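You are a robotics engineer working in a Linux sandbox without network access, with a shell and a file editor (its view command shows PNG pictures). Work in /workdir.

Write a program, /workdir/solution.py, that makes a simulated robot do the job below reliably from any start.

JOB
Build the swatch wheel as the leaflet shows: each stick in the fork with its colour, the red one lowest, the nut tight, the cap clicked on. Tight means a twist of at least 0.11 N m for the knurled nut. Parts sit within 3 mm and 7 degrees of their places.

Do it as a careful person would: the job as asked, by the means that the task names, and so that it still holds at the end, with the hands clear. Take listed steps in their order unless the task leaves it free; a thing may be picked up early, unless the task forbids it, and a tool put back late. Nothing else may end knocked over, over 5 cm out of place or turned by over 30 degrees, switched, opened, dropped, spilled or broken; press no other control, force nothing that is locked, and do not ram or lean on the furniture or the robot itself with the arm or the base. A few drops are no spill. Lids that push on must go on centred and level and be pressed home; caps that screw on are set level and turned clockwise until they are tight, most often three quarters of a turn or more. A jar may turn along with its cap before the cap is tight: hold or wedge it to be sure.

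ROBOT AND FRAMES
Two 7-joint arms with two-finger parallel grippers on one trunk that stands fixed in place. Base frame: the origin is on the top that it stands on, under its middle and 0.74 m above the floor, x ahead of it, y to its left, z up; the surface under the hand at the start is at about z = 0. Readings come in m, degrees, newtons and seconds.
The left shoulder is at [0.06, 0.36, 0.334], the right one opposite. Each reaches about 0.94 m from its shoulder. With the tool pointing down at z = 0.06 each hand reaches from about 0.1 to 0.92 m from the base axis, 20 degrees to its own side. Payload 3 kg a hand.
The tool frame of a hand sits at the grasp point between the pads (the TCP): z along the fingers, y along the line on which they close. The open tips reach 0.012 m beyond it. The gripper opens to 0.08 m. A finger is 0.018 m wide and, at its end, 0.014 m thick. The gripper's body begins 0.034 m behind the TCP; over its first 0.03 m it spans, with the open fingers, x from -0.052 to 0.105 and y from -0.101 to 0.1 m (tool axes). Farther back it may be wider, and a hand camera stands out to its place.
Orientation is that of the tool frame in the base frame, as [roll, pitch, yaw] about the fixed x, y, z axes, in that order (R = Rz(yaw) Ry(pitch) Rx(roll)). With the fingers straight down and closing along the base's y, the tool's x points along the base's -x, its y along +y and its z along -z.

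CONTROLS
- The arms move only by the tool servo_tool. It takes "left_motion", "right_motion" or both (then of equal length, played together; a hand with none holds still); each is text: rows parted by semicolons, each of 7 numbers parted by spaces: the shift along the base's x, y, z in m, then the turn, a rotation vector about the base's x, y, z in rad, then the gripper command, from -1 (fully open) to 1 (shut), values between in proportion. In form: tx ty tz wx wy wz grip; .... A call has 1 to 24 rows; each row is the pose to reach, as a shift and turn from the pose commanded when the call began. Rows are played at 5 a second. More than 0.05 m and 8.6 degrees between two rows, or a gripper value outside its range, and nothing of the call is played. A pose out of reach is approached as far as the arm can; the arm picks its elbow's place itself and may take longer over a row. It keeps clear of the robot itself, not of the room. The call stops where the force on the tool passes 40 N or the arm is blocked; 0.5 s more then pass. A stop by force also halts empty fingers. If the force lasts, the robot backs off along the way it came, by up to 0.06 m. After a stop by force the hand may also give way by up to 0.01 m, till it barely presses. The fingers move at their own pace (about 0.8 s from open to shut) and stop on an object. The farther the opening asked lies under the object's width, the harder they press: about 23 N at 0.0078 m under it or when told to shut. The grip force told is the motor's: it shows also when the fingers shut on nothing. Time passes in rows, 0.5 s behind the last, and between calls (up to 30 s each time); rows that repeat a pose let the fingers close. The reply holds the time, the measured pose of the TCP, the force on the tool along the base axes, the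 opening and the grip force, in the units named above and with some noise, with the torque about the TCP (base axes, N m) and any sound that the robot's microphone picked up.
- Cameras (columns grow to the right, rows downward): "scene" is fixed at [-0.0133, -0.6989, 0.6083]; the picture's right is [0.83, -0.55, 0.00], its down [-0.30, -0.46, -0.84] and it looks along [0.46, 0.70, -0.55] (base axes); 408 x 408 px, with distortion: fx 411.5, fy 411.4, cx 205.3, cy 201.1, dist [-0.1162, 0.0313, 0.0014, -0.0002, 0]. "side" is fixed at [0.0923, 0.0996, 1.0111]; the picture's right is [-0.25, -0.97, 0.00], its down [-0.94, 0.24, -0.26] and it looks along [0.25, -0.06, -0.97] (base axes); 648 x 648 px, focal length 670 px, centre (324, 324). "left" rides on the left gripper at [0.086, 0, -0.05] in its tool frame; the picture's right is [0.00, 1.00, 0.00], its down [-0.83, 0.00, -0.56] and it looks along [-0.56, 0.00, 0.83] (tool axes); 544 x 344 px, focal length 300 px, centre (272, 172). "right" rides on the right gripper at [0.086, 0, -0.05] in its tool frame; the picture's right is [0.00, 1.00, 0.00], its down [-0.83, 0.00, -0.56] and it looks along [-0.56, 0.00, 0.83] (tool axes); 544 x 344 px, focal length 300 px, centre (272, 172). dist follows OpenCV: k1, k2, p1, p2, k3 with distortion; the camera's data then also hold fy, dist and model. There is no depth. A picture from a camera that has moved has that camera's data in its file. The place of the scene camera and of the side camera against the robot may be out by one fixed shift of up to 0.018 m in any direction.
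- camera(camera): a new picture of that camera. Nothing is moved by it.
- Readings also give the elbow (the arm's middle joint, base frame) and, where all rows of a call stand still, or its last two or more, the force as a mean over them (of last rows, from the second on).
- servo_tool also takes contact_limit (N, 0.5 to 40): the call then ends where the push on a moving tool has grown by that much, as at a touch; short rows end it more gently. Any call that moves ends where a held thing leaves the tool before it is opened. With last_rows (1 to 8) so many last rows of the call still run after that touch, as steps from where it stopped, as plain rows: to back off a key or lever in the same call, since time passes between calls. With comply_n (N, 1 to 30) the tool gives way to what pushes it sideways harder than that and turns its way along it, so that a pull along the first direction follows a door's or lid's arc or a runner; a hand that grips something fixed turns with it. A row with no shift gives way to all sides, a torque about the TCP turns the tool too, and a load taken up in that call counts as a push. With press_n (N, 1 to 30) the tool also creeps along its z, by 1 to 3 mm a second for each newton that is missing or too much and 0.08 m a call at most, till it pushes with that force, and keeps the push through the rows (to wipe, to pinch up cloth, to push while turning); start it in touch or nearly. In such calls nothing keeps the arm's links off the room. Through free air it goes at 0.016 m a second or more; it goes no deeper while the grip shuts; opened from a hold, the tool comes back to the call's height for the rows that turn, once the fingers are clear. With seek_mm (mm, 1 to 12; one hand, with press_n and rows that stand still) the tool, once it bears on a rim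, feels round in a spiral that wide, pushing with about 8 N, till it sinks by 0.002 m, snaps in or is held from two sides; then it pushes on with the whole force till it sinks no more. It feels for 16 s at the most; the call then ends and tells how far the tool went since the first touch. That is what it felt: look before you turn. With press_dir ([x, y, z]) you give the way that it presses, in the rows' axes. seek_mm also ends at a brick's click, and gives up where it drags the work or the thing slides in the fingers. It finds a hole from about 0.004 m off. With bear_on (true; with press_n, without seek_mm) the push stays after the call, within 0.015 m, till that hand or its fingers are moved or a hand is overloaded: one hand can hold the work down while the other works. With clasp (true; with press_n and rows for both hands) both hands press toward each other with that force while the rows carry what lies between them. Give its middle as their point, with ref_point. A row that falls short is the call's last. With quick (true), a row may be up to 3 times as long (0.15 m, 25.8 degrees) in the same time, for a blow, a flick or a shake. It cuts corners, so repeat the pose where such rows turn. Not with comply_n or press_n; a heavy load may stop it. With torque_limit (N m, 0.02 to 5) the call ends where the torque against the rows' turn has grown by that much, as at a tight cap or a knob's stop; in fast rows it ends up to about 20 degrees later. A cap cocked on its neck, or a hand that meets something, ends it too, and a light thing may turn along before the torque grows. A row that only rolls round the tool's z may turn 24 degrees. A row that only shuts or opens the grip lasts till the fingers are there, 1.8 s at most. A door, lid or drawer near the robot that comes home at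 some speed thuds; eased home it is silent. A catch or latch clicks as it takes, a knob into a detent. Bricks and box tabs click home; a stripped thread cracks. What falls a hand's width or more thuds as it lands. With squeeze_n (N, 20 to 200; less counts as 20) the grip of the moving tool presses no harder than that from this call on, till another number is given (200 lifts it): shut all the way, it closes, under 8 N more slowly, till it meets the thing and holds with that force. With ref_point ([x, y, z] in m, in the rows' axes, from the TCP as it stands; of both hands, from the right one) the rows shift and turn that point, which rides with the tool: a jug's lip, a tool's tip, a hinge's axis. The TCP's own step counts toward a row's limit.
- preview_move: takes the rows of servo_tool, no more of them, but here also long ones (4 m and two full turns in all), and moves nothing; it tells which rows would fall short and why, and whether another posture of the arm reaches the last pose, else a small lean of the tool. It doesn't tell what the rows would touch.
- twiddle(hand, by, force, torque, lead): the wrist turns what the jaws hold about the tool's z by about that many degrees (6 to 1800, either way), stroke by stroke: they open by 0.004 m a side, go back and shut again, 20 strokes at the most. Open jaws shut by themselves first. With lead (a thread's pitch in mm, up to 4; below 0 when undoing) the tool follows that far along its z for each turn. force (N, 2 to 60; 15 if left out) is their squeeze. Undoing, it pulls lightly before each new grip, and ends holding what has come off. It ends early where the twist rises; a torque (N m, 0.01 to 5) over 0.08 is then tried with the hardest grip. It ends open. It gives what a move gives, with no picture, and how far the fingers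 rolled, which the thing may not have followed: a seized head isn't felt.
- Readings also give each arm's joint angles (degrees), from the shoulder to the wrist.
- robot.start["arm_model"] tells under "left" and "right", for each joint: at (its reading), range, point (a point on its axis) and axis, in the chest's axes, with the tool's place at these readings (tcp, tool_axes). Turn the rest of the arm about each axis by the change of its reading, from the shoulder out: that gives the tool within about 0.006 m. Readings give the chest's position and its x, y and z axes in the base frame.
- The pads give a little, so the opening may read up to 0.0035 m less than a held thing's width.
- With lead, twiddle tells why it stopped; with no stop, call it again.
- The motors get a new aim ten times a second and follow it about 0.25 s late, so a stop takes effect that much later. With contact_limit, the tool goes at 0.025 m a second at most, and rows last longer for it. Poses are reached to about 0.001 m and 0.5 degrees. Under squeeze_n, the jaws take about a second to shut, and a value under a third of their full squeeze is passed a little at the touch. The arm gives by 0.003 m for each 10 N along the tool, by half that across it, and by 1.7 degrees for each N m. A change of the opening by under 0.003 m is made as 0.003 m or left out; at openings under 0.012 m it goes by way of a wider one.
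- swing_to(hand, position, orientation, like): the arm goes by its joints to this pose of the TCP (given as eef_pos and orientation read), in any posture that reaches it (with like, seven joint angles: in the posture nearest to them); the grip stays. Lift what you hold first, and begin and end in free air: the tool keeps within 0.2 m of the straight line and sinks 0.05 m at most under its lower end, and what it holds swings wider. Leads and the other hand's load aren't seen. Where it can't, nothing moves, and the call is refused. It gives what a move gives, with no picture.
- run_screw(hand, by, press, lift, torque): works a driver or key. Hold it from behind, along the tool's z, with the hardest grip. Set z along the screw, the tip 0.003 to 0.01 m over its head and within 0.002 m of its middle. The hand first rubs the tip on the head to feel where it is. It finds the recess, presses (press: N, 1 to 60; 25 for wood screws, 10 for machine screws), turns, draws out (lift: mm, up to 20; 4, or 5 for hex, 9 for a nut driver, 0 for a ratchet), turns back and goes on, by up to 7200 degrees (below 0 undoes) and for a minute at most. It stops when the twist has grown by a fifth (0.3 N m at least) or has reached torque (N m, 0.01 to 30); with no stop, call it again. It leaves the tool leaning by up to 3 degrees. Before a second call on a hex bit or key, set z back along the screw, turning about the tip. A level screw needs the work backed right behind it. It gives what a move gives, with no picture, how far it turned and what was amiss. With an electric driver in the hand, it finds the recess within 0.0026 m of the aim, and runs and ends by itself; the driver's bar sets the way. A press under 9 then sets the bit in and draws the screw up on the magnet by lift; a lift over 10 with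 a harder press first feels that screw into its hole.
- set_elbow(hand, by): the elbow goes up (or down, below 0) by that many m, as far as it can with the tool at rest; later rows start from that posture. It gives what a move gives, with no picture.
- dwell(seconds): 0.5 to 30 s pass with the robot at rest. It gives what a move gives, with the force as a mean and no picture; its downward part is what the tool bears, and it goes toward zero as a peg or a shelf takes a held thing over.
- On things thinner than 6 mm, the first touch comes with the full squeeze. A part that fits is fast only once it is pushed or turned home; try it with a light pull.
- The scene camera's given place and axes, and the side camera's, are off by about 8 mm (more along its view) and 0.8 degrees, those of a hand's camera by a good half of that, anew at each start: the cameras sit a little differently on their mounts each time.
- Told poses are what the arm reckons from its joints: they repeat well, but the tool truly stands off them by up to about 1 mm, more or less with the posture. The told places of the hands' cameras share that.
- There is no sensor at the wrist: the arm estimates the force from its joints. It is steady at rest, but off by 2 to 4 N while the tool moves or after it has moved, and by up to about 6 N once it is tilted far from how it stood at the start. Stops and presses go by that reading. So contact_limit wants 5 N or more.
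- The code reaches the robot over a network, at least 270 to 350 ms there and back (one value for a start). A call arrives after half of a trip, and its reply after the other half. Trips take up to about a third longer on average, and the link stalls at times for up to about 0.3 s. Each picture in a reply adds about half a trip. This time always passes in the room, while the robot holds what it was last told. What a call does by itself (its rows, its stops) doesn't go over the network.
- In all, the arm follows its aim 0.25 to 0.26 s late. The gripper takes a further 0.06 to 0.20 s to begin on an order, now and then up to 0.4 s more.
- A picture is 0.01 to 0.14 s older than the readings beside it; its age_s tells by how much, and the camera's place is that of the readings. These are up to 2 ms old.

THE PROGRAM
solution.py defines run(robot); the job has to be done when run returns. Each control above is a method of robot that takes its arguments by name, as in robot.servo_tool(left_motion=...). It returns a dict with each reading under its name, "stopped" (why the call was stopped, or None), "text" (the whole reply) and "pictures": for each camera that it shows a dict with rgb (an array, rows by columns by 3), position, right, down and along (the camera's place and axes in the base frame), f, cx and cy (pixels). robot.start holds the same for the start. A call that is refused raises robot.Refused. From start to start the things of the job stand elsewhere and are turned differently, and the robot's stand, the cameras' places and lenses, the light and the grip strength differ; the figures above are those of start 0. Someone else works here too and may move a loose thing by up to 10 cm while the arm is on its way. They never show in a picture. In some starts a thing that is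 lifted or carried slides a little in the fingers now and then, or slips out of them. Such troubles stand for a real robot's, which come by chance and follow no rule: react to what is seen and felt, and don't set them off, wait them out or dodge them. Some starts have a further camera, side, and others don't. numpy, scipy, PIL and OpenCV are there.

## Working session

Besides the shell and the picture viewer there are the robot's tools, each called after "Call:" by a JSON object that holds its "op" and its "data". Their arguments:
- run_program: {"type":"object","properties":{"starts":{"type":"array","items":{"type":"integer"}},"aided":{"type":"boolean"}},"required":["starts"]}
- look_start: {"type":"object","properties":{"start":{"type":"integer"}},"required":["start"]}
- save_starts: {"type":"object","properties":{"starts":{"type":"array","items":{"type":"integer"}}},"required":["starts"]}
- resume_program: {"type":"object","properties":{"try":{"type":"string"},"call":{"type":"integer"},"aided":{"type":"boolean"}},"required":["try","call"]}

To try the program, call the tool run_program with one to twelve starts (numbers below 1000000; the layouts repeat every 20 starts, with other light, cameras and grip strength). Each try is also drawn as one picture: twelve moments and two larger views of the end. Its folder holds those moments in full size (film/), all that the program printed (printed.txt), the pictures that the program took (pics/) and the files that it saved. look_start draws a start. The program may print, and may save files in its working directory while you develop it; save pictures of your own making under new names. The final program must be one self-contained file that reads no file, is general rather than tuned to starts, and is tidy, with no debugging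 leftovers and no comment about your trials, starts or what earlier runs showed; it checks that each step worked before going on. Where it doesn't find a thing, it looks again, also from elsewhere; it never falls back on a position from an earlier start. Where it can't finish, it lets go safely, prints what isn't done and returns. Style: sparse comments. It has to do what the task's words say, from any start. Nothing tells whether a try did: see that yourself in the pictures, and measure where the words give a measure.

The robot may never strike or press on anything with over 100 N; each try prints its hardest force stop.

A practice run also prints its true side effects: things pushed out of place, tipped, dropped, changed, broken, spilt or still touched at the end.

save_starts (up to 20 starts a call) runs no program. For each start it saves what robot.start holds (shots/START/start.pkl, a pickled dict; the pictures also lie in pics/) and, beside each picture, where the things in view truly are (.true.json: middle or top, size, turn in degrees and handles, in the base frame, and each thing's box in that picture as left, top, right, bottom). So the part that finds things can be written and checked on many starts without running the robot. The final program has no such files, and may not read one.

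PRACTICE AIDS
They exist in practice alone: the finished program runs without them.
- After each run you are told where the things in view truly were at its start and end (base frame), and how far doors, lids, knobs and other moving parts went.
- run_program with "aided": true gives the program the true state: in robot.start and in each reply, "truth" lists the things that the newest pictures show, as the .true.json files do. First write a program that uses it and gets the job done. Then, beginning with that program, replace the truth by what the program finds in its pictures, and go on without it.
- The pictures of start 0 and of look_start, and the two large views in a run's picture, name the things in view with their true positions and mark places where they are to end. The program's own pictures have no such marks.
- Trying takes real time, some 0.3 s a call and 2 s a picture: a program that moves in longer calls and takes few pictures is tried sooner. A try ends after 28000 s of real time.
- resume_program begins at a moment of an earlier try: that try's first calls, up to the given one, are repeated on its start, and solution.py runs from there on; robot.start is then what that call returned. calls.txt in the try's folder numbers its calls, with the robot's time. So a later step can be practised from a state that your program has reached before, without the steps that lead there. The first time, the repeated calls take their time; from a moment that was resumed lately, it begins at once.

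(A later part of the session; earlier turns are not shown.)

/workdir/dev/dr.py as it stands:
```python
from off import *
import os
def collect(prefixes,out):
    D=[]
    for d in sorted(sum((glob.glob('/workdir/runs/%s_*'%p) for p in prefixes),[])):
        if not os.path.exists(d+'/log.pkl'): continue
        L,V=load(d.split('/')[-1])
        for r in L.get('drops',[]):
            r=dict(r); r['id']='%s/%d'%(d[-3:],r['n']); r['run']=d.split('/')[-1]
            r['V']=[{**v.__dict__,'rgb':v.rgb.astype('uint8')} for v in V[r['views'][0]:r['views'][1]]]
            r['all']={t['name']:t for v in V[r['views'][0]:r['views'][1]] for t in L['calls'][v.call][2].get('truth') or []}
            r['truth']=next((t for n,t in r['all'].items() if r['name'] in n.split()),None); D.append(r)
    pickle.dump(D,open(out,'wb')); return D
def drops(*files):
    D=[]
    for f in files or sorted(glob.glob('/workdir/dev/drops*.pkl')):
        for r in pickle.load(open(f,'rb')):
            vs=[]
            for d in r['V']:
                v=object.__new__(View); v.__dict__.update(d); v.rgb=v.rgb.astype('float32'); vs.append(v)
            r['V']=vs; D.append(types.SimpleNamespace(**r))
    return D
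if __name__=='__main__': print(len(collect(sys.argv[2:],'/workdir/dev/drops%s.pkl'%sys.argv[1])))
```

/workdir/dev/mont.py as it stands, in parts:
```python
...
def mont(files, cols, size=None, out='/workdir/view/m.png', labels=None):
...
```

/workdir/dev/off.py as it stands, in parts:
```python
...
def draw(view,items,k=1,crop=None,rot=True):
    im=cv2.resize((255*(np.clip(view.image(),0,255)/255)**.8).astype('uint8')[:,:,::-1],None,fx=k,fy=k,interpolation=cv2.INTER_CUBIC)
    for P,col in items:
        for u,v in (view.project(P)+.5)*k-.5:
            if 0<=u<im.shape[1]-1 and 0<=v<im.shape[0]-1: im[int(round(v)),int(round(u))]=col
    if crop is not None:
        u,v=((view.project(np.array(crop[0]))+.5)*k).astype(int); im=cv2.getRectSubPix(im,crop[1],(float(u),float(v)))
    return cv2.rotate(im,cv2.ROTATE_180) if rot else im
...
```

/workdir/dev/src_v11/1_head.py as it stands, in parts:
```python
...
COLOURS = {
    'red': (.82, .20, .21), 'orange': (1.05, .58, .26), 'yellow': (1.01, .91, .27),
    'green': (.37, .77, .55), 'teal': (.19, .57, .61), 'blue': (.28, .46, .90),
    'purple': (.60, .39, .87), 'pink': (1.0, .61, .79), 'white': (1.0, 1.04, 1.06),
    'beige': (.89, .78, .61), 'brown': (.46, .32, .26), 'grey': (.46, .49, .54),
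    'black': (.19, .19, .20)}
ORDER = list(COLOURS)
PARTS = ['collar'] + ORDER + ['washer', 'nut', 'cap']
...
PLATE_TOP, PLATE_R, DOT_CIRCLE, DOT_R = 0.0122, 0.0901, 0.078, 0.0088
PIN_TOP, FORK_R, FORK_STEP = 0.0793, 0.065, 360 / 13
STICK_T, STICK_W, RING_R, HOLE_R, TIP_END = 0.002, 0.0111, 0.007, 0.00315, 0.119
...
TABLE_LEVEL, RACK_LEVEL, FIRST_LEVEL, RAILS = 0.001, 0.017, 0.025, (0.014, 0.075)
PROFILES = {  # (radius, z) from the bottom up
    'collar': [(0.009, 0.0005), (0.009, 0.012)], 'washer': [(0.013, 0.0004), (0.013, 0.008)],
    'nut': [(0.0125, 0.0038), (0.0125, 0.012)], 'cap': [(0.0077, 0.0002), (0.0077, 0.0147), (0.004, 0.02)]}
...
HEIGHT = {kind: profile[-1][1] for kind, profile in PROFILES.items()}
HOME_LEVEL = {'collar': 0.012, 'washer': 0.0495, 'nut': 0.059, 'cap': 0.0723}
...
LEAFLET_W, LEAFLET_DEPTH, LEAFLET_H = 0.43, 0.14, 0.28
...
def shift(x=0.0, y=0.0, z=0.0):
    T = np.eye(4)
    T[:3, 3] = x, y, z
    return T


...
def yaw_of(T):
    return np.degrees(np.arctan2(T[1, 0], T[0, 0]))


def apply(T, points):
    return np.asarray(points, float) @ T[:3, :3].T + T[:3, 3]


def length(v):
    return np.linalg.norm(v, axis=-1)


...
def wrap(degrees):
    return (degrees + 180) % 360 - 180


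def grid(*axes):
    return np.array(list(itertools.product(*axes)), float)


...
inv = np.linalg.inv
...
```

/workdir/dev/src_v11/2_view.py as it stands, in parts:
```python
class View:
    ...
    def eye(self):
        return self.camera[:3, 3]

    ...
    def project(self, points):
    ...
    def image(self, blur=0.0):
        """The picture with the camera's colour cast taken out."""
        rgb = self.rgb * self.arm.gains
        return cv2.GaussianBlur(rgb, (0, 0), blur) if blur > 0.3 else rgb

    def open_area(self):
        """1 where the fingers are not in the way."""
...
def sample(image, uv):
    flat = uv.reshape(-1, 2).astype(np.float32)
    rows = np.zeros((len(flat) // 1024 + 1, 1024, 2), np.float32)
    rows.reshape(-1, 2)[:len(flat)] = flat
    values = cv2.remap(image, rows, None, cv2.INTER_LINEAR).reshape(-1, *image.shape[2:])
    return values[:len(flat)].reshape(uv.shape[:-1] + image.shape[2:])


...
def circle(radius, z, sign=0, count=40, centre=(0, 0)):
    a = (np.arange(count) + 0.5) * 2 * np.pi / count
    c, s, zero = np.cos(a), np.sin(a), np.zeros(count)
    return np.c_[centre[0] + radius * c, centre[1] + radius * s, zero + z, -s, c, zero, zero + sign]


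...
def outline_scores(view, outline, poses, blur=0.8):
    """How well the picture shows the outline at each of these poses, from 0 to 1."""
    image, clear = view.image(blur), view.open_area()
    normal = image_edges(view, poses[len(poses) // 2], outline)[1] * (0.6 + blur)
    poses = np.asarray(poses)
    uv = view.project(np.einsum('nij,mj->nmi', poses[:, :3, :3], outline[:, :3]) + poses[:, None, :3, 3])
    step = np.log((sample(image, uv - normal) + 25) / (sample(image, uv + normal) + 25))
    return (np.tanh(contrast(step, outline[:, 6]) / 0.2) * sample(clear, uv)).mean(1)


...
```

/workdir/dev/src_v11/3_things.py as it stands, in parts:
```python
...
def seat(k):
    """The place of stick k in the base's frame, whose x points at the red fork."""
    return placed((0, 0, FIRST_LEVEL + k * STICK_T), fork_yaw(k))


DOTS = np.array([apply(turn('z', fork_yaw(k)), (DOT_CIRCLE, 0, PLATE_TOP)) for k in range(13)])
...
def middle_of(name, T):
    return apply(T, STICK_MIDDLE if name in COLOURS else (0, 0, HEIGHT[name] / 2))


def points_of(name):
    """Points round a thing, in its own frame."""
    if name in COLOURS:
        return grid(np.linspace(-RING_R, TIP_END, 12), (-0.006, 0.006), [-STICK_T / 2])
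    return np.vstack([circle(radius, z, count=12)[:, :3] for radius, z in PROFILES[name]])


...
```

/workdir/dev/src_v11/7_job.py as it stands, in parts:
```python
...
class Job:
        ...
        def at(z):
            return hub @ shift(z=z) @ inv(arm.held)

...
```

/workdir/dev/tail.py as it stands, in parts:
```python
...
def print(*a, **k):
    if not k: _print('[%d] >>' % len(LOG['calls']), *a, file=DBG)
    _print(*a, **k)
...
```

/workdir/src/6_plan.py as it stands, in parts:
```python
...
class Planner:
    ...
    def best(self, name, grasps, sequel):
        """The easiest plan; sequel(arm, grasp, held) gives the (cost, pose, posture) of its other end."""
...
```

View /workdir/view/a.png

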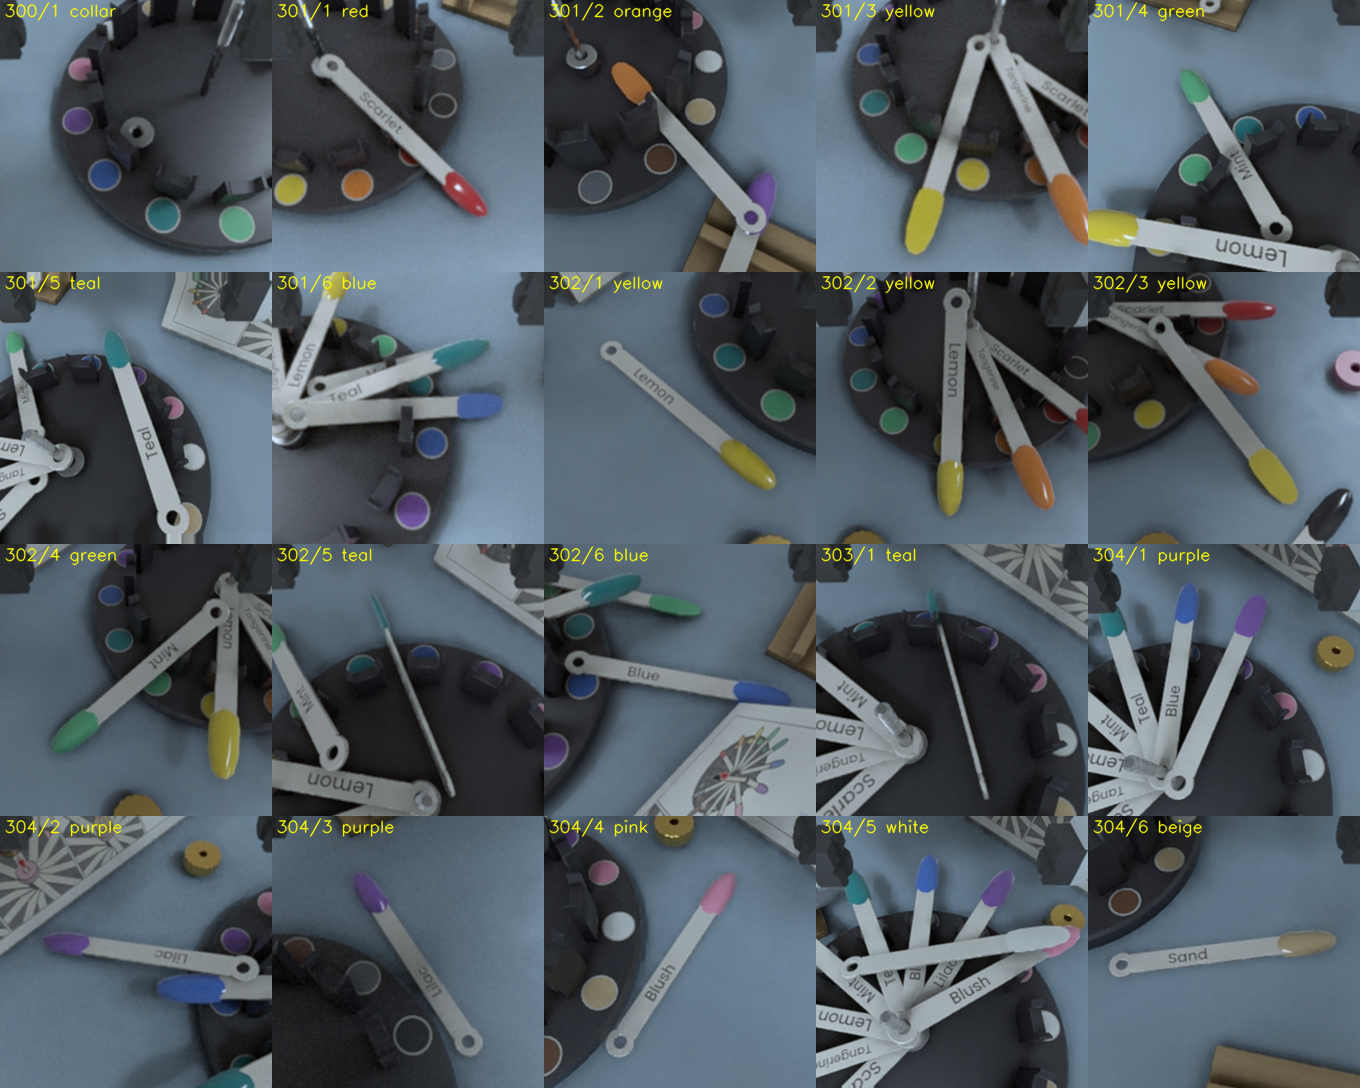

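View /workdir/view/b.png

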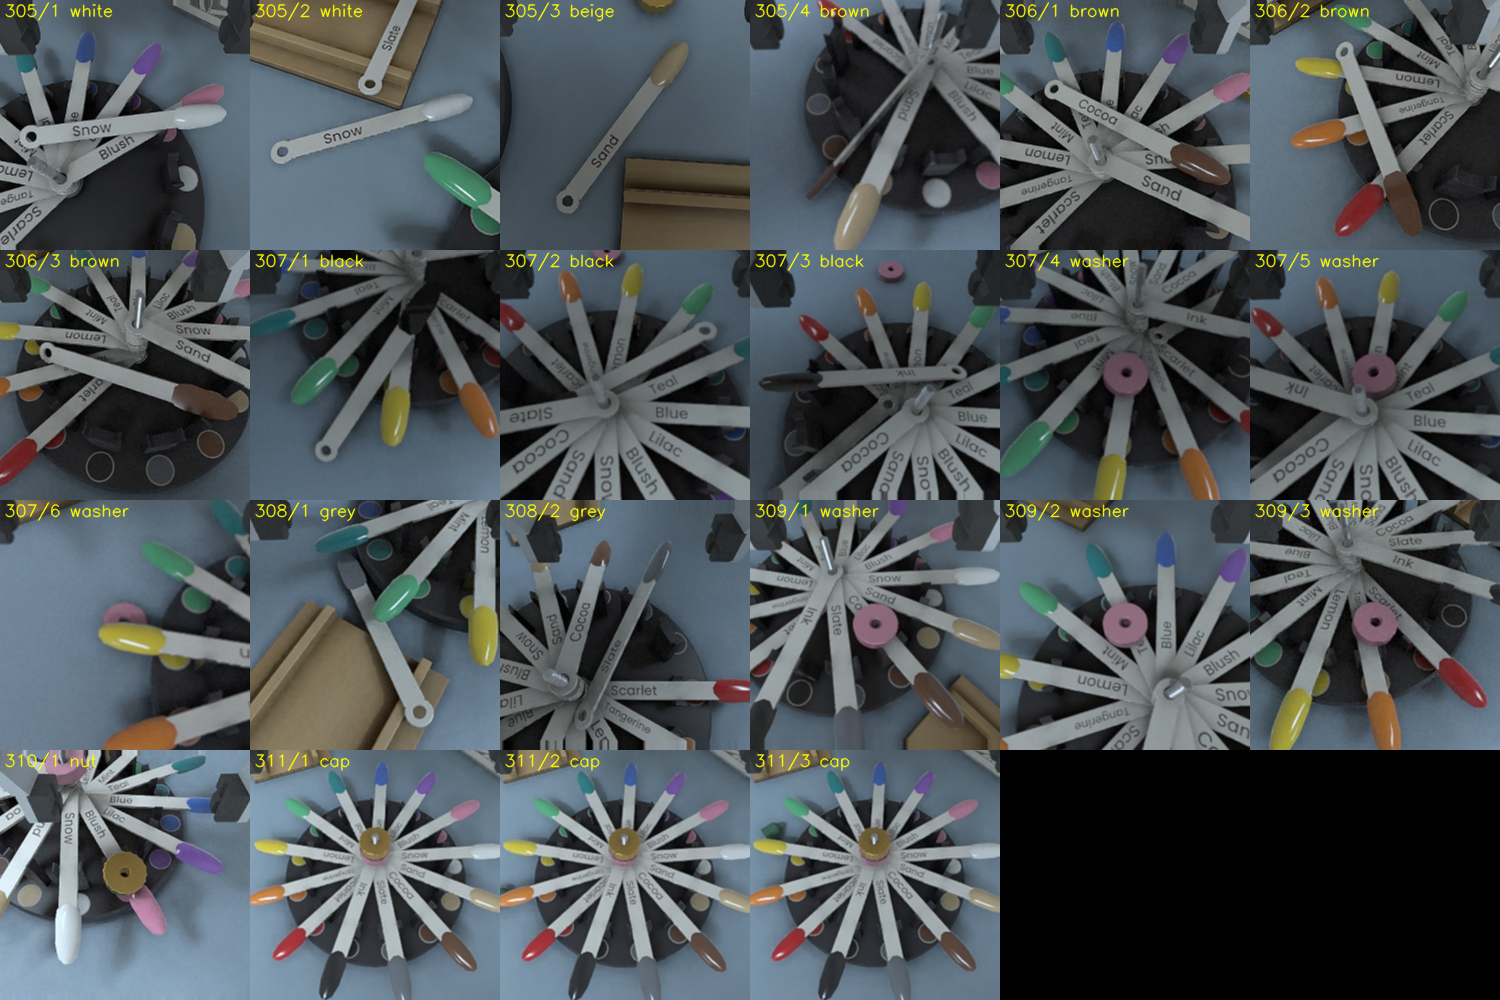

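```bash
cd /workdir; for s in 301 302 305 307 308 310; do echo == $s; grep -E "STEP|seated|Setback|tipped" runs/062_start$s/dbg.txt | grep -v "STEP ready" | awk '/STEP/{printf "\n%s %s %s:", $1,$4,$5; next} /tipped/{next} {sub(/^\[[0-9]+\] /,""); printf " | %s", substr($0,1,64)}' | grep -E "drop|Setback|blue" | cut -c1-330; done
```

```text
== 301
[169] drop1 red: | seated [39.   9.   0.7] 1.0738 0.3434 0.4147 | seated [ 1.5  0.  -0.7] 0.4217 0.703 0.703
[220] drop2 orange: | seated [ 1.5  7.5 -1.4] 1.8715 0.1268 0.1277 | seated [18.   4.5 -0.7] 1.2708 0.3152 0.3152 | seated [13.5  3.   0.7] 0.1049 0.8801 0.8801
[346] drop3 yellow: | seated [ 0.  10.5 -0.7] 1.6682 0.3205 0.3325 | seated [ 0.  15.  -1.4] None 0.293 0.3032 | seated [9. 0. 0.] 0.1085 0.7805 0.7805
[475] drop4 green: | seated [ 7.5 10.5  0. ] 0.5476 0.397 0.4041
[517] drop5 teal: | seated [ 6.  13.5  1.4] 1.9774 0.4016 0.4391 | seated [10.5 15.   0. ] None 0.286 0.3126 | seated [13.5  1.5 -0.7] 0.219 0.7621 0.7621
[596] blue :
[612] drop6 blue: | seated [ 1.5 15.   1.4] 0.7073 0.2145 0.3748 | seated [0. 3. 0.] 1.4609 0.2601 0.2601 | >> Setback the fingers missed the blue stick | >> Setback the blue stick cannot be reached | >> Setback the blue stick cannot be reached
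== 302
[310] drop1 yellow: | seated [ 0.  13.5 -0.7] 1.8242 0.4195 0.4505 | seated [ 0.   6.  -0.7] 2.0278 0.4156 0.4301
[388] drop2 yellow: | seated [ 0.  15.  -1.4] 0.9852 0.421 0.4225 | seated [ 0.   1.5 -0.7] None 0.3873 0.3873
[451] drop3 yellow: | seated [ 7.5 13.5  0.7] 1.8404 0.3391 0.3886 | seated [ 4.5 12.   0.7] None 0.3784 0.4011 | seated [0.  0.  0.7] 0.0607 0.8514 0.8514
[584] drop4 green: | seated [ 0.   0.  -0.7] 0.3472 0.3861 0.3861
[635] drop5 teal: | seated [ 0.  12.  -1.4] 1.9603 0.2799 0.2879 | seated [0.  0.  1.4] 1.9688 0.2111 0.2111 | >> Setback the teal stick is not where it was | seated [4.5 1.5 0. ] 0.157 0.7917 0.7917
[849] blue :
[863] drop6 blue: | seated [0.  0.  1.4] 2.1354 0.33 0.33 | seated [ 0.  10.5  0. ] 1.2375 0.4117 0.4148 | seated [1.5 1.5 0. ] 0.1433 0.7755 0.7755
== 305
[230] blue : | seated [0. 0. 0.] 0.1441 0.8027 0.8027
[306] drop1 white: | seated [ 0.   3.  -1.4] 1.3292 0.2587 0.2587 | seated [0.  0.  1.4] 0.2755 0.3617 0.3617 | >> Setback the white stick is not where it was | >> Setback the left arm was stopped on its way: stopped (left ha | seated [0.  1.5 0.7] 0.2303 0.345 0.345 | seated [ 0.   3.  -0.7] None 0.2344 0.2344
[480] drop2 white: | seated [ 6.   3.  -1.4] 1.3327 0.2756 0.2756 | seated [7.5 6.  0. ] 0.2088 0.4006 0.4112
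[525] drop3 beige: | seated [ 4.5  0.  -0.7] 1.464 0.2282 0.2282 | seated [ 3.   0.  -0.7] None 0.1715 0.1715 | >> Setback the fingers missed the beige stick | >> Setback the fingers missed the beige stick | seated [1.5 1.5 0. ] 0.1369 0.8514 0.8514
[666] drop4 brown: | seated [ 0.  13.5  1.4] None 0.1446 0.1885 | seated [ 0.   0.  -0.7] 1.9917 0.1661 0.1661 | >> Setback the left hand did not get through: stopped in row 3 ( | >> Setback the left hand did not get through: stopped in row 2 ( | >> Setback the left hand did not get through: stopped in row 2 (
[783] end : | >> Setback: the left hand did not get through: stopped in row 2  | >> Setback: the left hand did not get through: stopped in row 2  | >> Setback: the left hand did not get through: stopped in row 4 
== 307
[0] survey : | >> Setback: the washer is not where it was
[336] blue : | seated [0. 0. 0.] 0.0721 0.7589 0.7589
[501] drop1 black: | seated [ 0.   4.5 -1.4] 2.7559 0.2539 0.2539 | seated [0.  4.5 1.4] 1.6114 0.2833 0.2833
[611] drop2 black: | seated [ 0.   4.5 -0.7] 2.3132 0.2347 0.2347 | seated [0.  4.5 1.4] 1.5561 0.2609 0.2609
[722] drop3 black: | seated [ 0.   6.  -1.4] 1.3315 0.1808 0.1829 | seated [31.5  0.   0. ] 1.5157 0.4459 0.4459 | >> Setback the black stick cannot be reached | >> Setback the black stick cannot be reached | seated [1.5 0.  0. ] 0.3684 0.7152 0.7152
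[1014] drop4 washer:
[1098] drop5 washer:
[1179] drop6 washer: | >> Setback the left hand did not get through: stopped in row 5 (
== 308
[0] survey : | >> Setback: the collar is not where it was
[323] blue : | seated [1.5 0.  0. ] 0.1221 0.7046 0.7046
[465] drop1 grey: | seated [13.5  0.   0. ] 1.7769 0.1871 0.1871 | seated [10.5  4.5  1.4] 1.1796 0.1265 0.1265 | >> Setback the fingers missed the grey stick
[591] drop2 grey: | seated [13.5  0.  -1.4] 0.9119 0.1787 0.1787 | seated [18.   9.  -1.4] 0.1056 0.1854 0.386 | >> Setback the grey stick is nowhere to be seen | seated [10.5  0.  -1.4] None 0.2131 0.2131 | seated [13.5  1.5  0. ] 0.2096 0.2977 0.2977 | >> Setback the grey stick is not where it was | >> Setback the grey stick i
== 310
[0] survey : | >> Setback: the nut is not where it was
[264] blue : | seated [0. 0. 0.] 0.1477 0.7774 0.7774
[475] drop1 nut:
[507] tighten : | >> Setback: the nut is not down on the pin | >> Setback: the nut is not down on the pin | >> Setback: the nut is not down on the pin
```

```bash
cd /workdir
cd dev; cat > n1.py <<'E'
from dr import *
KINDS = ORDER + ['shaft', 'plate', 'wood', 'pin', 'collar', 'washer', 'nut', 'cap', 'top', 'other']
SP = 0.001
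def span(a, b): return np.linspace(a, b, int(round((b - a) / SP)) + 1)
def tagged(P, kind): return np.c_[P, np.full(len(P), KINDS.index(kind))]
def disc(radius, levels, centre=(0, 0), inner=0.0):
    P = grid(span(-radius, radius), span(-radius, radius), levels)
    r = length(P[:, :2]); return P[(r <= radius) & (r >= inner)] + (*centre, 0)
def stick_cloud(colour):
    shaft = np.vstack([disc(RING_R, (-0.0008, 0.0008), inner=HOLE_R), grid(span(0.006, 0.084), span(-0.0053, 0.0053), (-0.0008, 0.0008))])
    tip = disc(0.019, (-0.0008, 0.002))[::2] * (1, 0.0072 / 0.019, 1) + (TIP_END - 0.019, 0, 0)
    return np.vstack([tagged(shaft, 'shaft'), tagged(tip[tip[:, 0] > 0.084], colour)])
def part_cloud(kind):
    R, Z = np.transpose(PROFILES[kind])
    return tagged(np.vstack([circle(np.interp(z, Z, R), z, count=72)[:, :3] for z in span(Z[0], Z[-1])] + [disc(R[0], Z[:1]), disc(R[-1], Z[-1:])]), kind)
def base_cloud():
    rows = [tagged(np.vstack([disc(PLATE_R - 0.001, [PLATE_TOP - 0.0004])] + [circle(PLATE_R, z, count=560)[:, :3] for z in span(0.001, 0.01)]), 'plate'),
            tagged(disc(0.0026, span(PLATE_TOP, PIN_TOP)), 'pin')]
    for k, colour in enumerate(ORDER):
        fork = grid(span(FORK_R - 0.003, FORK_R + 0.003), span(-0.009, 0.009), span(PLATE_TOP - seat(k)[2, 3], 0.008))
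        rows += [tagged(apply(seat(k), fork[(fork[:, 2] < -0.001) | (abs(fork[:, 1]) > 0.0064)]), 'plate'),
                 tagged(disc(DOT_R, [PLATE_TOP], DOTS[k, :2]), 'shaft'), tagged(disc(DOT_R - 0.001, [PLATE_TOP + 0.0002], DOTS[k, :2]), colour)]
    return np.vstack(rows)
RACK = tagged(np.vstack([grid(span(-0.008, 0.095), span(-0.02, 0.02), [-0.011])] + [grid(span(x - 0.004, x + 0.004), span(-0.02, 0.02), (-0.008, -0.005, -0.001)) for x in RAILS]), 'wood')
CLOUDS = {**{c: stick_cloud(c) for c in ORDER}, **{k: part_cloud(k) for k in PROFILES}, 'base': base_cloud(), 'rack': RACK}
def scene(items): return np.vstack([np.c_[apply(T, CLOUDS[n][:, :3]), CLOUDS[n][:, 3]] for n, T in items])
def items_of(d):
    it = [('base', d.base)] + [('rack', T) for T in d.racks] + list(d.loose.items()) + [(ORDER[k], d.base @ seat(k)) for k in range(d.stack)]
    return it + [(p, d.base @ shift(z=HOME_LEVEL[p])) for p in PROFILES if PARTS.index(p) < PARTS.index(d.name)]
def render(view, cloud):
    u, v = view.project(cloud[:, :3]).round().astype(int).T; h, w = view.rgb.shape[:2]
    ok = (u >= 0) & (u < w) & (v >= 0) & (v < h)
    code = np.full((h, w), KINDS.index('top'), np.float32)
    np.maximum.at(code, (v[ok], u[ok]), (cloud[ok, 2] * 1e4).round() * 32 + cloud[ok, 3])
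    n = int(SP * view.focal[0] / (view.eye[2] - 0.05) * 1.2 + 0.5) | 1
    code = cv2.morphologyEx(code, cv2.MORPH_CLOSE, np.ones((n + 2, n + 2)))
    return code // 32 * 1e-4, (code % 32).astype(int)
if __name__ == '__main__':
    D = drops(); print({k: len(v) for k, v in CLOUDS.items()})
    S = {k: [] for k in KINDS}; ims = []
    for d in D:
        c = scene(items_of(d))
        for i, v in enumerate(d.V):
            H, C = render(v, c); log = np.log(v.image(0.7) + 8); clear = v.open_area() > 0.5
            top = np.median(log[(C == KINDS.index('top')) & clear & (abs(log[..., 2] - log[..., 0] - 0.3) < 0.15)], 0).mean()
            for j, k in enumerate(KINDS):
                m = cv2.erode(((C == j) & clear).astype('uint8'), np.ones((3, 3))) > 0
                if m.sum() > 10: S[k].append(log[m][np.random.randint(m.sum(), size=60)] - top)
            if d.id in ('307/2', '310/1') and i in (0, 5):
                pal = np.random.default_rng(1).integers(0, 255, (32, 3)); im = draw(v, [], rot=False)
                e = cv2.morphologyEx(C.astype('uint8'), cv2.MORPH_GRADIENT, np.ones((2, 2))) > 0; im[e] = im[e] // 2 + (0, 0, 127); ims.append(im)
    for k, s in S.items():
        if s:
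            s = np.vstack(s); f = np.c_[s[:, 0] - s[:, 1], s[:, 1] - s[:, 2], s.mean(1)]
            print('%7s' % k, *[np.percentile(f[:, i], (5, 25, 50, 75, 95)) for i in range(3)])
    mont(ims, 2, (816, 516), '/workdir/view/a.png')
E
time python3 n1.py
```

```text
{'red': 3213, 'orange': 3213, 'yellow': 3213, 'green': 3213, 'teal': 3213, 'blue': 3213, 'purple': 3213, 'pink': 3213, 'white': 3213, 'beige': 3213, 'brown': 3213, 'grey': 3213, 'black': 3213, 'collar': 1442, 'washer': 1694, 'nut': 1616, 'cap': 1733, 'base': 84337, 'rack': 6478}
    red [-0.08  0.38  0.86  1.06  1.23] [-0.14 -0.1  -0.08 -0.05  0.01] [-1.1  -0.65 -0.52 -0.14  0.38]
 orange [-0.    0.33  0.44  0.47  0.5 ] [-0.01  0.24  0.49  0.62  0.72] [-0.58 -0.3  -0.17  0.    0.39]
 yellow [-0.07  0.01  0.03  0.04  0.06] [-0.01  0.54  0.87  1.01  1.11] [-0.4  -0.17 -0.05  0.12  0.41]
  green [-0.78 -0.73 -0.66 -0.51 -0.18] [-0.15  0.19  0.27  0.29  0.31] [-0.57 -0.35 -0.19 -0.05  0.19]
   teal [-0.99 -0.87 -0.77 -0.61 -0.14] [-0.1  -0.09 -0.08 -0.06 -0.02] [-0.98 -0.64 -0.46 -0.35  0.04]
   blue [-0.48 -0.43 -0.38 -0.32 -0.11] [-0.65 -0.61 -0.58 -0.52 -0.12] [-1.03 -0.68 -0.38 -0.25  0.06]
 purple [-0.05  0.22  0.27  0.3   0.33] [-0.75 -0.7  -0.65 -0.56 -0.06] [-0.95 -0.52 -0.25 -0.1   0.28]
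   pink [0.01 0.34 0.38 0.4  0.43] [-0.27 -0.25 -0.23 -0.2  -0.05] [-0.58 -0.18 -0.    0.15  0.36]
  white [-0.18 -0.1  -0.09 -0.08 -0.06] [-0.13 -0.06 -0.05 -0.04 -0.02] [-0.05  0.19  0.34  0.48  0.64]
  beige [-0.03  0.03  0.05  0.06  0.08] [0.03 0.17 0.2  0.21 0.23] [-0.26 -0.08  0.03  0.17  0.37]
  brown [-0.05  0.08  0.18  0.24  0.28] [-0.05  0.01  0.09  0.14  0.18] [-1.03 -0.81 -0.61 -0.43  0.07]
   grey [-0.19 -0.12 -0.1  -0.08 -0.06] [-0.14 -0.12 -0.1  -0.08 -0.05] [-0.74 -0.53 -0.38 -0.22  0.09]
  black [-0.13 -0.08 -0.05 -0.03  0.01] [-0.11 -0.07 -0.05 -0.02  0.02] [-1.41 -1.19 -0.99 -0.73 -0.04]
  shaft [-0.09 -0.07 -0.06 -0.05 -0.02] [-0.05 -0.03 -0.02 -0.01  0.02] [-0.66  0.08  0.26  0.39  0.52]
  plate [-0.1  -0.06 -0.03  0.    0.06] [-0.13 -0.09 -0.06 -0.03  0.04] [-1.95 -1.46 -1.18 -0.96 -0.07]
   wood [-0.15  0.1   0.12  0.15  0.19] [-0.11  0.24  0.28  0.31  0.36] [-0.98 -0.54 -0.3  -0.13  0.08]
    pin [-0.11 -0.08 -0.07 -0.05 -0.02] [-0.09 -0.06 -0.04 -0.02  0.01] [-0.73 -0.17 -0.01  0.13  0.48]
 collar [-0.09 -0.06 -0.04 -0.    0.07] [-0.12 -0.07 -0.04 -0.02  0.02] [-2.02 -1.57 -0.87 -0.39  0.24]
 washer [0.07 0.23 0.27 0.3  0.35] [-0.22 -0.2  -0.19 -0.18 -0.1 ] [-0.79 -0.38  0.09  0.23  0.34]
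    nut [0.   0.1  0.16 0.18 0.2 ] [0.24 0.47 0.57 0.62 0.66] [-0.79 -0.51 -0.31 -0.2   0.01]
    cap [-0.52 -0.48 -0.44 -0.41 -0.3 ] [-0.04  0.07  0.12  0.15  0.18] [-1.3  -1.05 -0.84 -0.59 -0.33]
    top [-0.23 -0.21 -0.2  -0.18 -0.07] [-0.17 -0.16 -0.15 -0.13 -0.02] [-0.41 -0.14  0.01  0.12  0.32]
real	0m10.706s
user	0m19.698s
sys	0m0.663s
```

View /workdir/view/a.png

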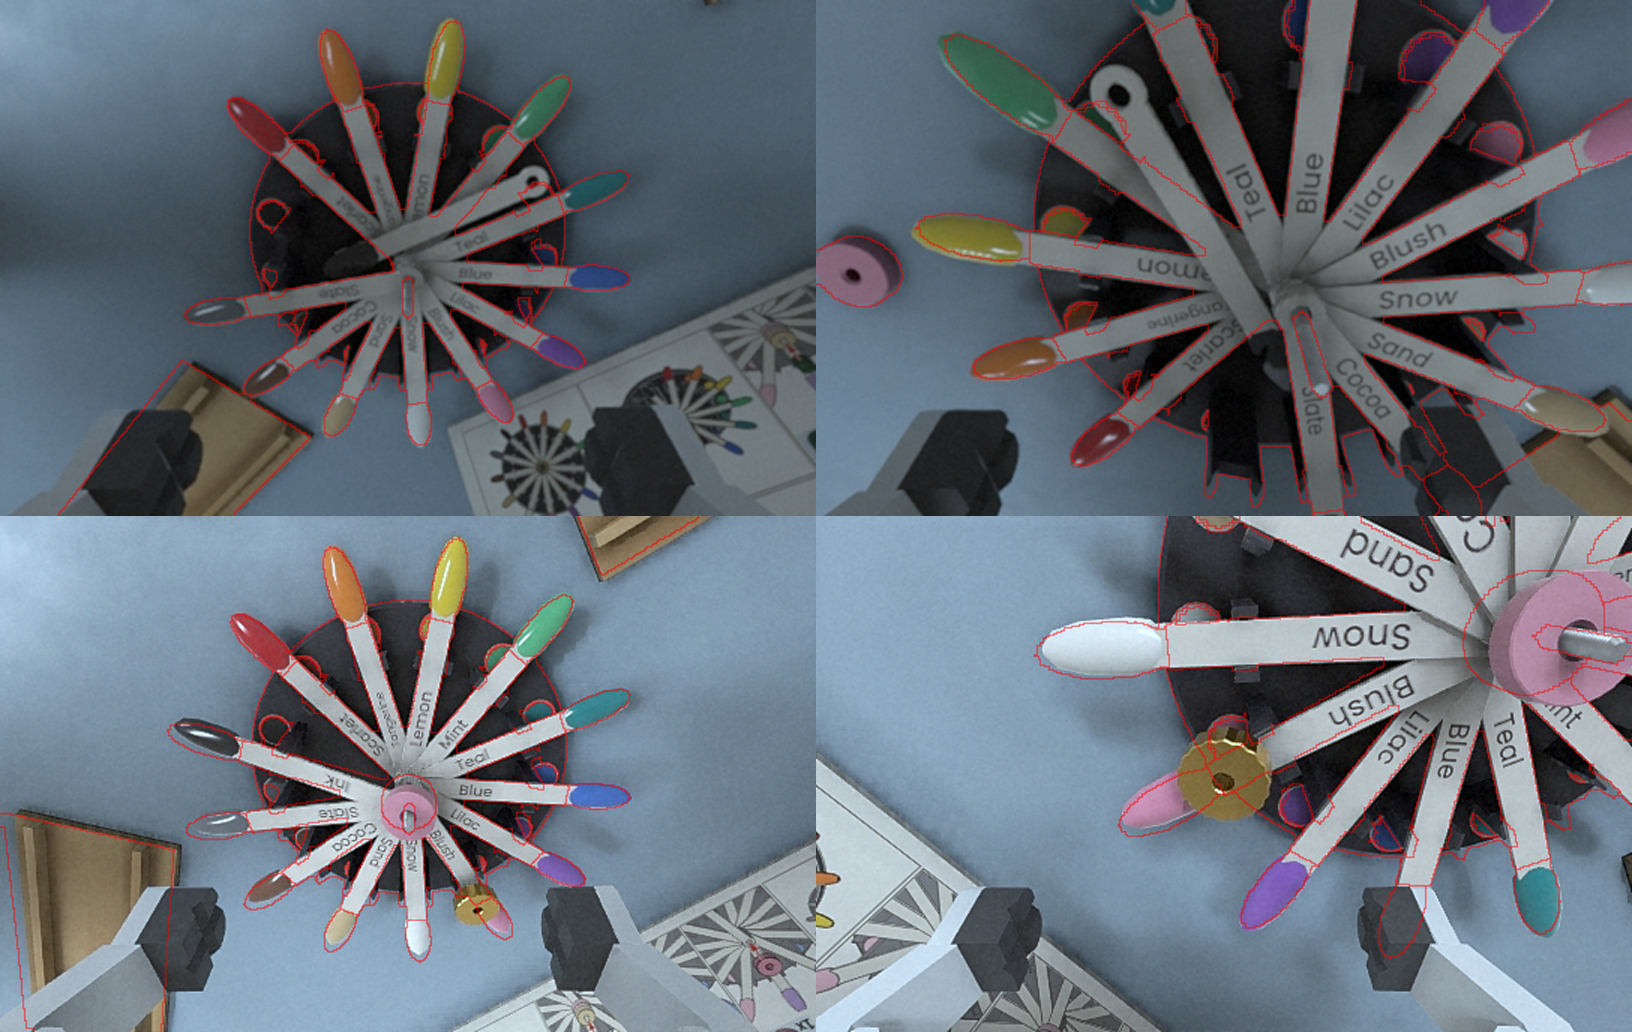

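```bash
cd /workdir/dev; cat > n2.py <<'E'
from n1 import *
import n1
WHITE = np.array([1.23, 1.31, 1.34])
def rel(rg, gb, li, top=110.):
    g = li - (rg - gb) / 3; return (np.exp([g + rg, g, g - gb]) * (top + 8) - 8) / top / WHITE
SHADES = {**COLOURS, 'shaft': (1, 1, 1), 'plate': (.2, .2, .21), 'wood': (.7, .57, .4), 'pin': (.7, .7, .71), 'collar': (.6, .6, .6),
          'washer': (1.03, .72, .87), 'nut': (.76, .59, .29), 'cap': (.2, .35, .3), 'top': (.67, .78, .89), 'other': (1, 1, 1)}
def facets(name):
    """Rows: a point of the surface, its normal times its area, and its kind."""
    if name in COLOURS:
        rows = []
        for x in np.arange(-0.005, TIP_END, 0.004):
            w = 0.0072 * np.sqrt(max(0, 1 - ((x - 0.1) / 0.019) ** 2)) if x > 0.087 else max(STICK_W / 2 * (x > 0), np.sqrt(max(0, RING_R ** 2 - x * x)))
            kind = KINDS.index(name if x > 0.085 else 'shaft')
            for side in (-1, 1):
                rows += [(x, y * w, side * 0.001, 0, 0, side * 0.004 * 2 * w / 3, kind) for y in (-0.7, 0, 0.7) if np.hypot(x, y * w) > HOLE_R]
                rows.append((x, side * w, 0, 0, side * 0.004 * STICK_T, 0, kind))
        return np.array(rows)
    R, Z = np.transpose(PROFILES[name]); rows = []
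    for z in Z[0] + (Z[-1] - Z[0]) * np.array([1, 3, 5, 7]) / 8:
        P = circle(np.interp(z, Z, R), z, count=16)[:, :3]; rows.append(np.c_[P, P * (1, 1, 0) * 2 * np.pi / 16 * (Z[-1] - Z[0]) / 4])
    for i, side in ((0, -1), (-1, 1)):
        for part in (0.5, 0.85):
            rows.append(np.c_[circle(part * R[i], Z[i], count=14)[:, :3], np.tile((0, 0, side * np.pi * R[i] ** 2 / 28), (14, 1))])
    return tagged(np.vstack(rows), name)
class Evidence:
    def __init__(self, view, cloud, name, leaflet):
        self.view = view
        self.cover, kinds = render(view, cloud)
        rgb, clear = view.image(0.7), view.open_area()
        if leaflet is not None:
            for side in (1,):
                c = apply(leaflet, [(x, y, z) for y in (-0.225, 0.225) for x, z in ((-0.008, 0), (0.05, 0.1))])
                c = apply(leaflet, grid((0, 1), np.linspace(-0.225, 0.225, 9), [0]) * 1) if 0 else c
                P = apply(leaflet, np.array([(t * LEAFLET_DEPTH - 0.006, y, t * LEAFLET_H) for t in np.linspace(0, 1, 15) for y in np.linspace(-0.222, 0.222, 15)]))
                P = P[apply(inv(view.camera), P)[:, 2] > 0.02]
                if len(P) > 2: cv2.fillConvexPoly(clear, cv2.convexHull(view.project(P).astype(np.int32)), 0)
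        log = np.log(rgb + 8)
        table = (kinds == KINDS.index('top')) & (clear > 0) & (abs(log[..., 2] - log[..., 0] - 0.33) < 0.12)
        level = np.median(rgb[table]) if table.sum() > 500 else 110
        def misfit(kind):
            want = np.log(np.array(SHADES[kind]) * WHITE * level + 8); step = log - want.astype(np.float32)
            light = step.mean(-1); hue = length(step - light[..., None])
            loose = 0.04 + 0.22 * length(want - want.mean() - (-0.045, 0.015, 0.03)) * (kind != 'top') + 1.2 / (rgb.mean(-1) + 8)
            return (hue / loose) ** 2 + ((light + 0.1) / 0.36) ** 2
        known = np.full(kinds.shape, 9, np.float32)
        for j in np.unique(kinds):
            near = cv2.dilate((kinds == j).astype(np.uint8), np.ones((3, 3))) > 0
            known[near] = np.minimum(known, misfit(KINDS[j]))[near]
        self.maps = {KINDS.index(k): (np.tanh((known - misfit(k)) / 4) * clear).astype(np.float32) for k in ([name, 'shaft'] if name in COLOURS else [name])}
        self.smooth(0.001)
    def smooth(self, size):
        s = max(0.5, size * self.view.focal[0] / self.view.eye[2]); self.soft = {k: cv2.GaussianBlur(m, (0, 0), s) for k, m in self.maps.items()}
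    def at(self, P, kind):
        uv = self.view.project(P)
        return sample(self.soft[kind], uv) * np.clip((P[..., 2] - sample(self.cover, uv)) / 0.002 + 1, 0, 1)
def support(E, F, poses):
    total = 0
    for kind in np.unique(F[:, 6]):
        f = F[F[:, 6] == kind]
        P = np.einsum('nij,mj->nmi', poses[:, :3, :3], f[:, :3]) + poses[:, None, :3, 3]
        for e in E:
            to = e.view.eye - P.mean(1); to = np.einsum('nij,ni->nj', poses[:, :3, :3], to / length(to)[:, None])
            total = total + (e.at(P, int(kind)) * np.maximum(to @ f[:, 3:6].T, 0)).sum(1)
    return total / len(E) * 1e6
def make(points, rot):
    T = np.tile(np.eye(4), (len(points), 1, 1)); T[:, :3, :3], T[:, :3, 3] = rot.as_matrix(), points; return T
def improve(E, name, poses, rng, stages=((30, 0.004), (12, 0.002), (5, 0.001), (2, 0.0005))):
    F = facets(name); mid = shift(*middle_of(name, np.eye(4))); arms = np.array((0.006, 0.05, 0.05) if name in COLOURS else (0.008, 0.008, 1))
    for keep, size in stages:
        for e in E: e.smooth(size / 2)
        s = support(E, F, poses); best = []
        for i in np.argsort(-s):
            if len(best) < keep and all(length(apply(poses[i], points_of(name)) - apply(poses[j], points_of(name))).max() > 2 * size for j in best): best.append(i)
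            if len(best) == keep: break
        poses = poses[best]
        for _ in range(8):
            n = 240 // len(poses) + 6
            steps = rng.normal(0, size, (len(poses), n, 6)) * (rng.random((len(poses), n, 6)) < 0.5); steps[:, 0] = 0; steps = steps.reshape(-1, 6)
            trial = np.repeat(poses, n, 0) @ mid @ make(steps[:, :3], Rotation.from_rotvec(steps[:, 3:] / arms)) @ inv(mid)
            s = support(E, F, trial).reshape(-1, n); poses = trial.reshape(-1, n, 4, 4)[np.arange(len(s)), s.argmax(1)]
    s = s.max(1); return poses[np.argsort(-s)], np.sort(s)[::-1]
def hunt(E, name, centre, reach=0.2, cell=0.003):
    rng = np.random.default_rng(0)
    P = grid(np.arange(-reach, reach, cell), np.arange(-reach, reach, cell), np.arange(0.001, 0.08, cell)) + (centre[0], centre[1], 0)
    for e in E: e.smooth(0.0015 if name in COLOURS else 0.004)
    s = sum(e.at(P, KINDS.index('shaft' if name in COLOURS else name)) for e in E)
    top = np.argsort(-s)[:1500]; top = top[s[top] > max(0.3, 0.35 * s.max())]
    if len(top) < 2: return None, None
    a, b = (P[rng.choice(top, 20000, p=s[top] ** 2 / (s[top] ** 2).sum())] for _ in range(2))
    if name in COLOURS:
        ok = (length(b - a) > 0.015) & (length(b - a) < 0.09); a, b = a[ok][:4000], b[ok][:4000]; n = len(a); x = (b - a) / length(b - a)[:, None]
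        if not n: return None, None
        rot = Rotation.from_euler('ZYX', np.c_[np.arctan2(x[:, 1], x[:, 0]), -np.arcsin(x[:, 2]), rng.uniform(-np.pi / 2, np.pi / 2, n) * (rng.random(n) < 0.6)])
        poses = make(a - x * (rng.random(n) * (0.09 - length(b - a)) - 0.005)[:, None], rot)
    else:
        n = 1500; rot = Rotation.from_euler('ZY', np.c_[rng.uniform(-np.pi, np.pi, n), rng.choice([0, 0, np.pi / 2], n) + rng.normal(0, 0.2, n)])
        poses = make(a[:n], rot) @ shift(z=-HEIGHT[name] / 2)
    return improve(E, name, poses, rng)
def tilt(T): return np.degrees(np.arccos(abs(T[2, 2])))
def report(d, T):
    if d.truth is None: return 'at %s' % (middle_of(d.name, T) * 1e3).round()
    t = d.truth; c = apply(T, (0.0555, 0, 0)) if d.name in COLOURS else middle_of(d.name, T)
    return 'd%s yaw %4.0f tilt %3.0f/%3.0f' % (((c - t['centre']) * 1e3).round().astype(int), wrap(yaw_of(T) - t['yaw']) if d.name in COLOURS else 0, tilt(T), min(t['tilt'], 180 - t['tilt']))
if __name__ == '__main__':
    print({k: rel(*v).round(2) for k, v in dict(plate=(-.03, -.06, -1.18), wood=(.12, .28, -.3), washer=(.27, -.19, .09), nut=(.16, .57, -.31), cap=(-.44, .12, -.84), top=(-.2, -.15, 0)).items()})
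    out = {}
    for d in drops():
        if sys.argv[1:] and d.id not in sys.argv[1:]: continue
        t0 = time.process_time(); c = scene(items_of(d)); E = [Evidence(v, c, d.name, d.leaflet) for v in d.V]
        poses, s = hunt(E[:4], d.name, d.base[:3, 3])
        if poses is None: print(d.id, d.name, 'none'); continue
        p2, s2 = improve(E, d.name, poses, np.random.default_rng(1), ((2, 0.001), (1, 0.0004))); out[d.id] = p2[0]
        print(d.id, '%-7s' % d.name, s.round(), report(d, poses[0]), '|', s2.round(), report(d, p2[0]), '%.0fs' % (time.process_time() - t0))
    pickle.dump(out, open('/tmp/n2.pkl', 'wb'))
E
export OMP_NUM_THREADS=1 OPENBLAS_NUM_THREADS=1; time python3 n2.py
```

```text
{'plate': array([0.2 , 0.19, 0.2 ]), 'wood': array([0.71, 0.58, 0.42]), 'washer': array([1.01, 0.71, 0.85]), 'nut': array([0.8 , 0.63, 0.33]), 'cap': array([0.23, 0.37, 0.32]), 'top': array([0.67, 0.78, 0.89])}
300/1 collar  [177. 177.] d[0 1 2] yaw    0 tilt  27/  0 | [142.] d[0 0 0] yaw    0 tilt  21/  0 3s
301/1 red     [855. 854.] d[ 0  1 -1] yaw   -1 tilt  21/ 26 | [887.] d[ 0  1 -1] yaw   -1 tilt  21/ 26 4s
301/2 orange  [1054.] d[0 1 1] yaw   -1 tilt   6/ 10 | [1074.] d[0 1 1] yaw   -1 tilt   5/ 10 4s
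301/3 yellow  [1072.] d[0 2 1] yaw   -0 tilt  11/ 12 | [1110.] d[0 1 1] yaw   -0 tilt  11/ 12 3s
301/4 green   [1054. 1052.] d[ 0  0 -2] yaw    0 tilt  13/ 12 | [1096.] d[ 0  0 -1] yaw    0 tilt  13/ 12 3s
301/5 teal    [1180. 1180.] d[ 0  0 -2] yaw    0 tilt   5/  5 | [1191.] d[ 0  1 -2] yaw    0 tilt   5/  5 3s
301/6 blue    [820. 819.] d[ 1  1 -1] yaw    1 tilt  21/ 38 | [871.] d[ 1  0 -1] yaw    1 tilt  20/ 38 3s
302/1 yellow  [1166. 1163.] d[-2 -1 -1] yaw    1 tilt  22/  0 | [1192.] d[-2  0 -1] yaw    0 tilt   3/  0 3s
302/2 yellow  [775. 774.] d[-1  0 -2] yaw    1 tilt  30/ 30 | [859.] d[ 0 -1 -2] yaw    1 tilt  30/ 30 3s
302/3 yellow  [625. 622.] d[1 1 2] yaw   -0 tilt  22/ 25 | [760.] d[0 1 1] yaw    0 tilt  19/ 25 3s
302/4 green   [870. 870.] d[ 0  1 -1] yaw   -1 tilt  22/ 30 | [966.] d[ 0  1 -2] yaw   -1 tilt  22/ 30 4s
302/5 teal    [399. 399.] d[-43  44   6] yaw   16 tilt  24/ 90 | [401.] d[-44  43   6] yaw   15 tilt  26/ 90 3s
302/6 blue    [735. 735.] d[ 0  0 -1] yaw    1 tilt   8/  7 | [893.] d[ 1  0 -1] yaw    1 tilt   8/  7 3s
303/1 teal    [297. 296.] d[2 1 2] yaw   -1 tilt  88/ 85 | [301.] d[2 1 2] yaw   -0 tilt  86/ 85 3s
304/1 purple  [1146.] d[0 0 2] yaw    0 tilt   1/  0 | [1145.] d[0 0 3] yaw    0 tilt   2/  0 4s
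304/2 purple  [732. 468.] d[ 0  0 -2] yaw   -0 tilt  16/ 17 | [894.] d[ 1  0 -1] yaw    0 tilt  17/ 17 4s
304/3 purple  [1125. 1125.] d[0 0 0] yaw   -0 tilt  13/  0 | [1173.] d[ 0 -1  0] yaw   -1 tilt   9/  0 4s
304/4 pink    [1028. 1025.] d[-1  1  1] yaw    1 tilt  18/  0 | [1107.] d[-1  0  0] yaw    0 tilt  16/  0 4s
304/5 white   [648. 647.] d[0 0 2] yaw    0 tilt   7/ 14 | [671.] d[ 0 -1  2] yaw    0 tilt   8/ 14 4s
304/6 beige   [990. 990.] d[0 0 0] yaw    0 tilt  19/  0 | [1089.] d[0 0 0] yaw    0 tilt   6/  0 4s
305/1 white   [453. 350.] d[ 2  0 -1] yaw    0 tilt  13/ 22 | [475.] d[ 2  0 -1] yaw    0 tilt  14/ 22 4s
305/2 white   [999. 999.] d[ 1 -2  0] yaw   -0 tilt  28/  0 | [1086.] d[ 1 -1 -1] yaw   -0 tilt  16/  0 3s
305/3 beige   [963. 963.] d[0 1 0] yaw    1 tilt  28/  0 | [1068.] d[1 0 0] yaw    0 tilt  13/  0 3s
305/4 brown   [655. 653.] d[-20 212 -36] yaw -119 tilt   5/ 85 | [375.] d[-20 212 -36] yaw -119 tilt   5/ 85 4s
306/1 brown   [457. 453.] d[ 2 -2  1] yaw   -0 tilt   5/ 13 | [508.] d[ 1 -2  0] yaw   -0 tilt   3/ 13 4s
306/2 brown   [629. 627.] d[-1  0  1] yaw   -0 tilt  25/ 32 | [705.] d[-1  0  1] yaw   -0 tilt  27/ 32 4s
306/3 brown   [562. 562.] d[-1 -2  1] yaw   -0 tilt  37/ 44 | [656.] d[-1 -2  1] yaw   -0 tilt  36/ 44 4s
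307/1 black   [624. 623.] d[0 0 2] yaw   -0 tilt  26/ 28 | [719.] d[0 0 2] yaw    0 tilt  27/ 28 3s
307/2 black   [303. 302.] d[1 0 2] yaw    1 tilt  15/ 13 | [312.] d[1 0 1] yaw    1 tilt  15/ 13 4s
307/3 black   [337. 337.] d[-1 -1 -2] yaw    1 tilt  25/ 25 | [365.] d[-1 -2 -2] yaw    0 tilt  23/ 25 3s
307/4 washer  [534. 534.] d[ 0 -1  1] yaw    0 tilt  10/  8 | [537.] d[0 0 1] yaw    0 tilt   5/  8 3s
307/5 washer  [510. 508.] d[0 0 2] yaw    0 tilt   9/  7 | [522.] d[0 0 2] yaw    0 tilt   8/  7 2s
307/6 washer  [410. 409.] d[1 0 1] yaw    0 tilt  23/  0 | [420.] d[0 1 2] yaw    0 tilt   4/  0 2s
308/1 grey    [750. 750.] d[-1  1  0] yaw   -0 tilt  10/ 10 | [804.] d[-1  0  0] yaw    0 tilt  18/ 10 3s
308/2 grey    [677. 677.] d[-1  0 -2] yaw   -0 tilt  33/ 40 | [645.] d[-2  0 -1] yaw   -0 tilt  35/ 40 4s
309/1 washer  [543. 543.] d[0 0 2] yaw    0 tilt  13/  0 | [542.] d[0 0 2] yaw    0 tilt  10/  0 3s
309/2 washer  [542. 542.] d[ 0 -1  1] yaw    0 tilt  12/  0 | [542.] d[ 0 -1  2] yaw    0 tilt   8/  0 3s
309/3 washer  [531. 531.] d[1 0 1] yaw    0 tilt  11/ 13 | [531.] d[0 1 1] yaw    0 tilt   5/ 13 3s
310/1 nut     [460. 459.] d[0 0 0] yaw    0 tilt   8/ 11 | [472.] d[-1  0  0] yaw    0 tilt   5/ 11 3s
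311/1 cap     [212. 212.] at [ 527. -163.    7.] | [212.] at [ 527. -163.    7.] 2s
311/2 cap     [173. 173.] at [267.  20.   6.] | [173.] at [267.  20.   6.] 2s
311/3 cap     [265. 265.] at [327.  64.   6.] | [265.] at [327.  64.   6.] 2s
real	2m14.888s
user	2m13.543s
sys	0m2.165s
```

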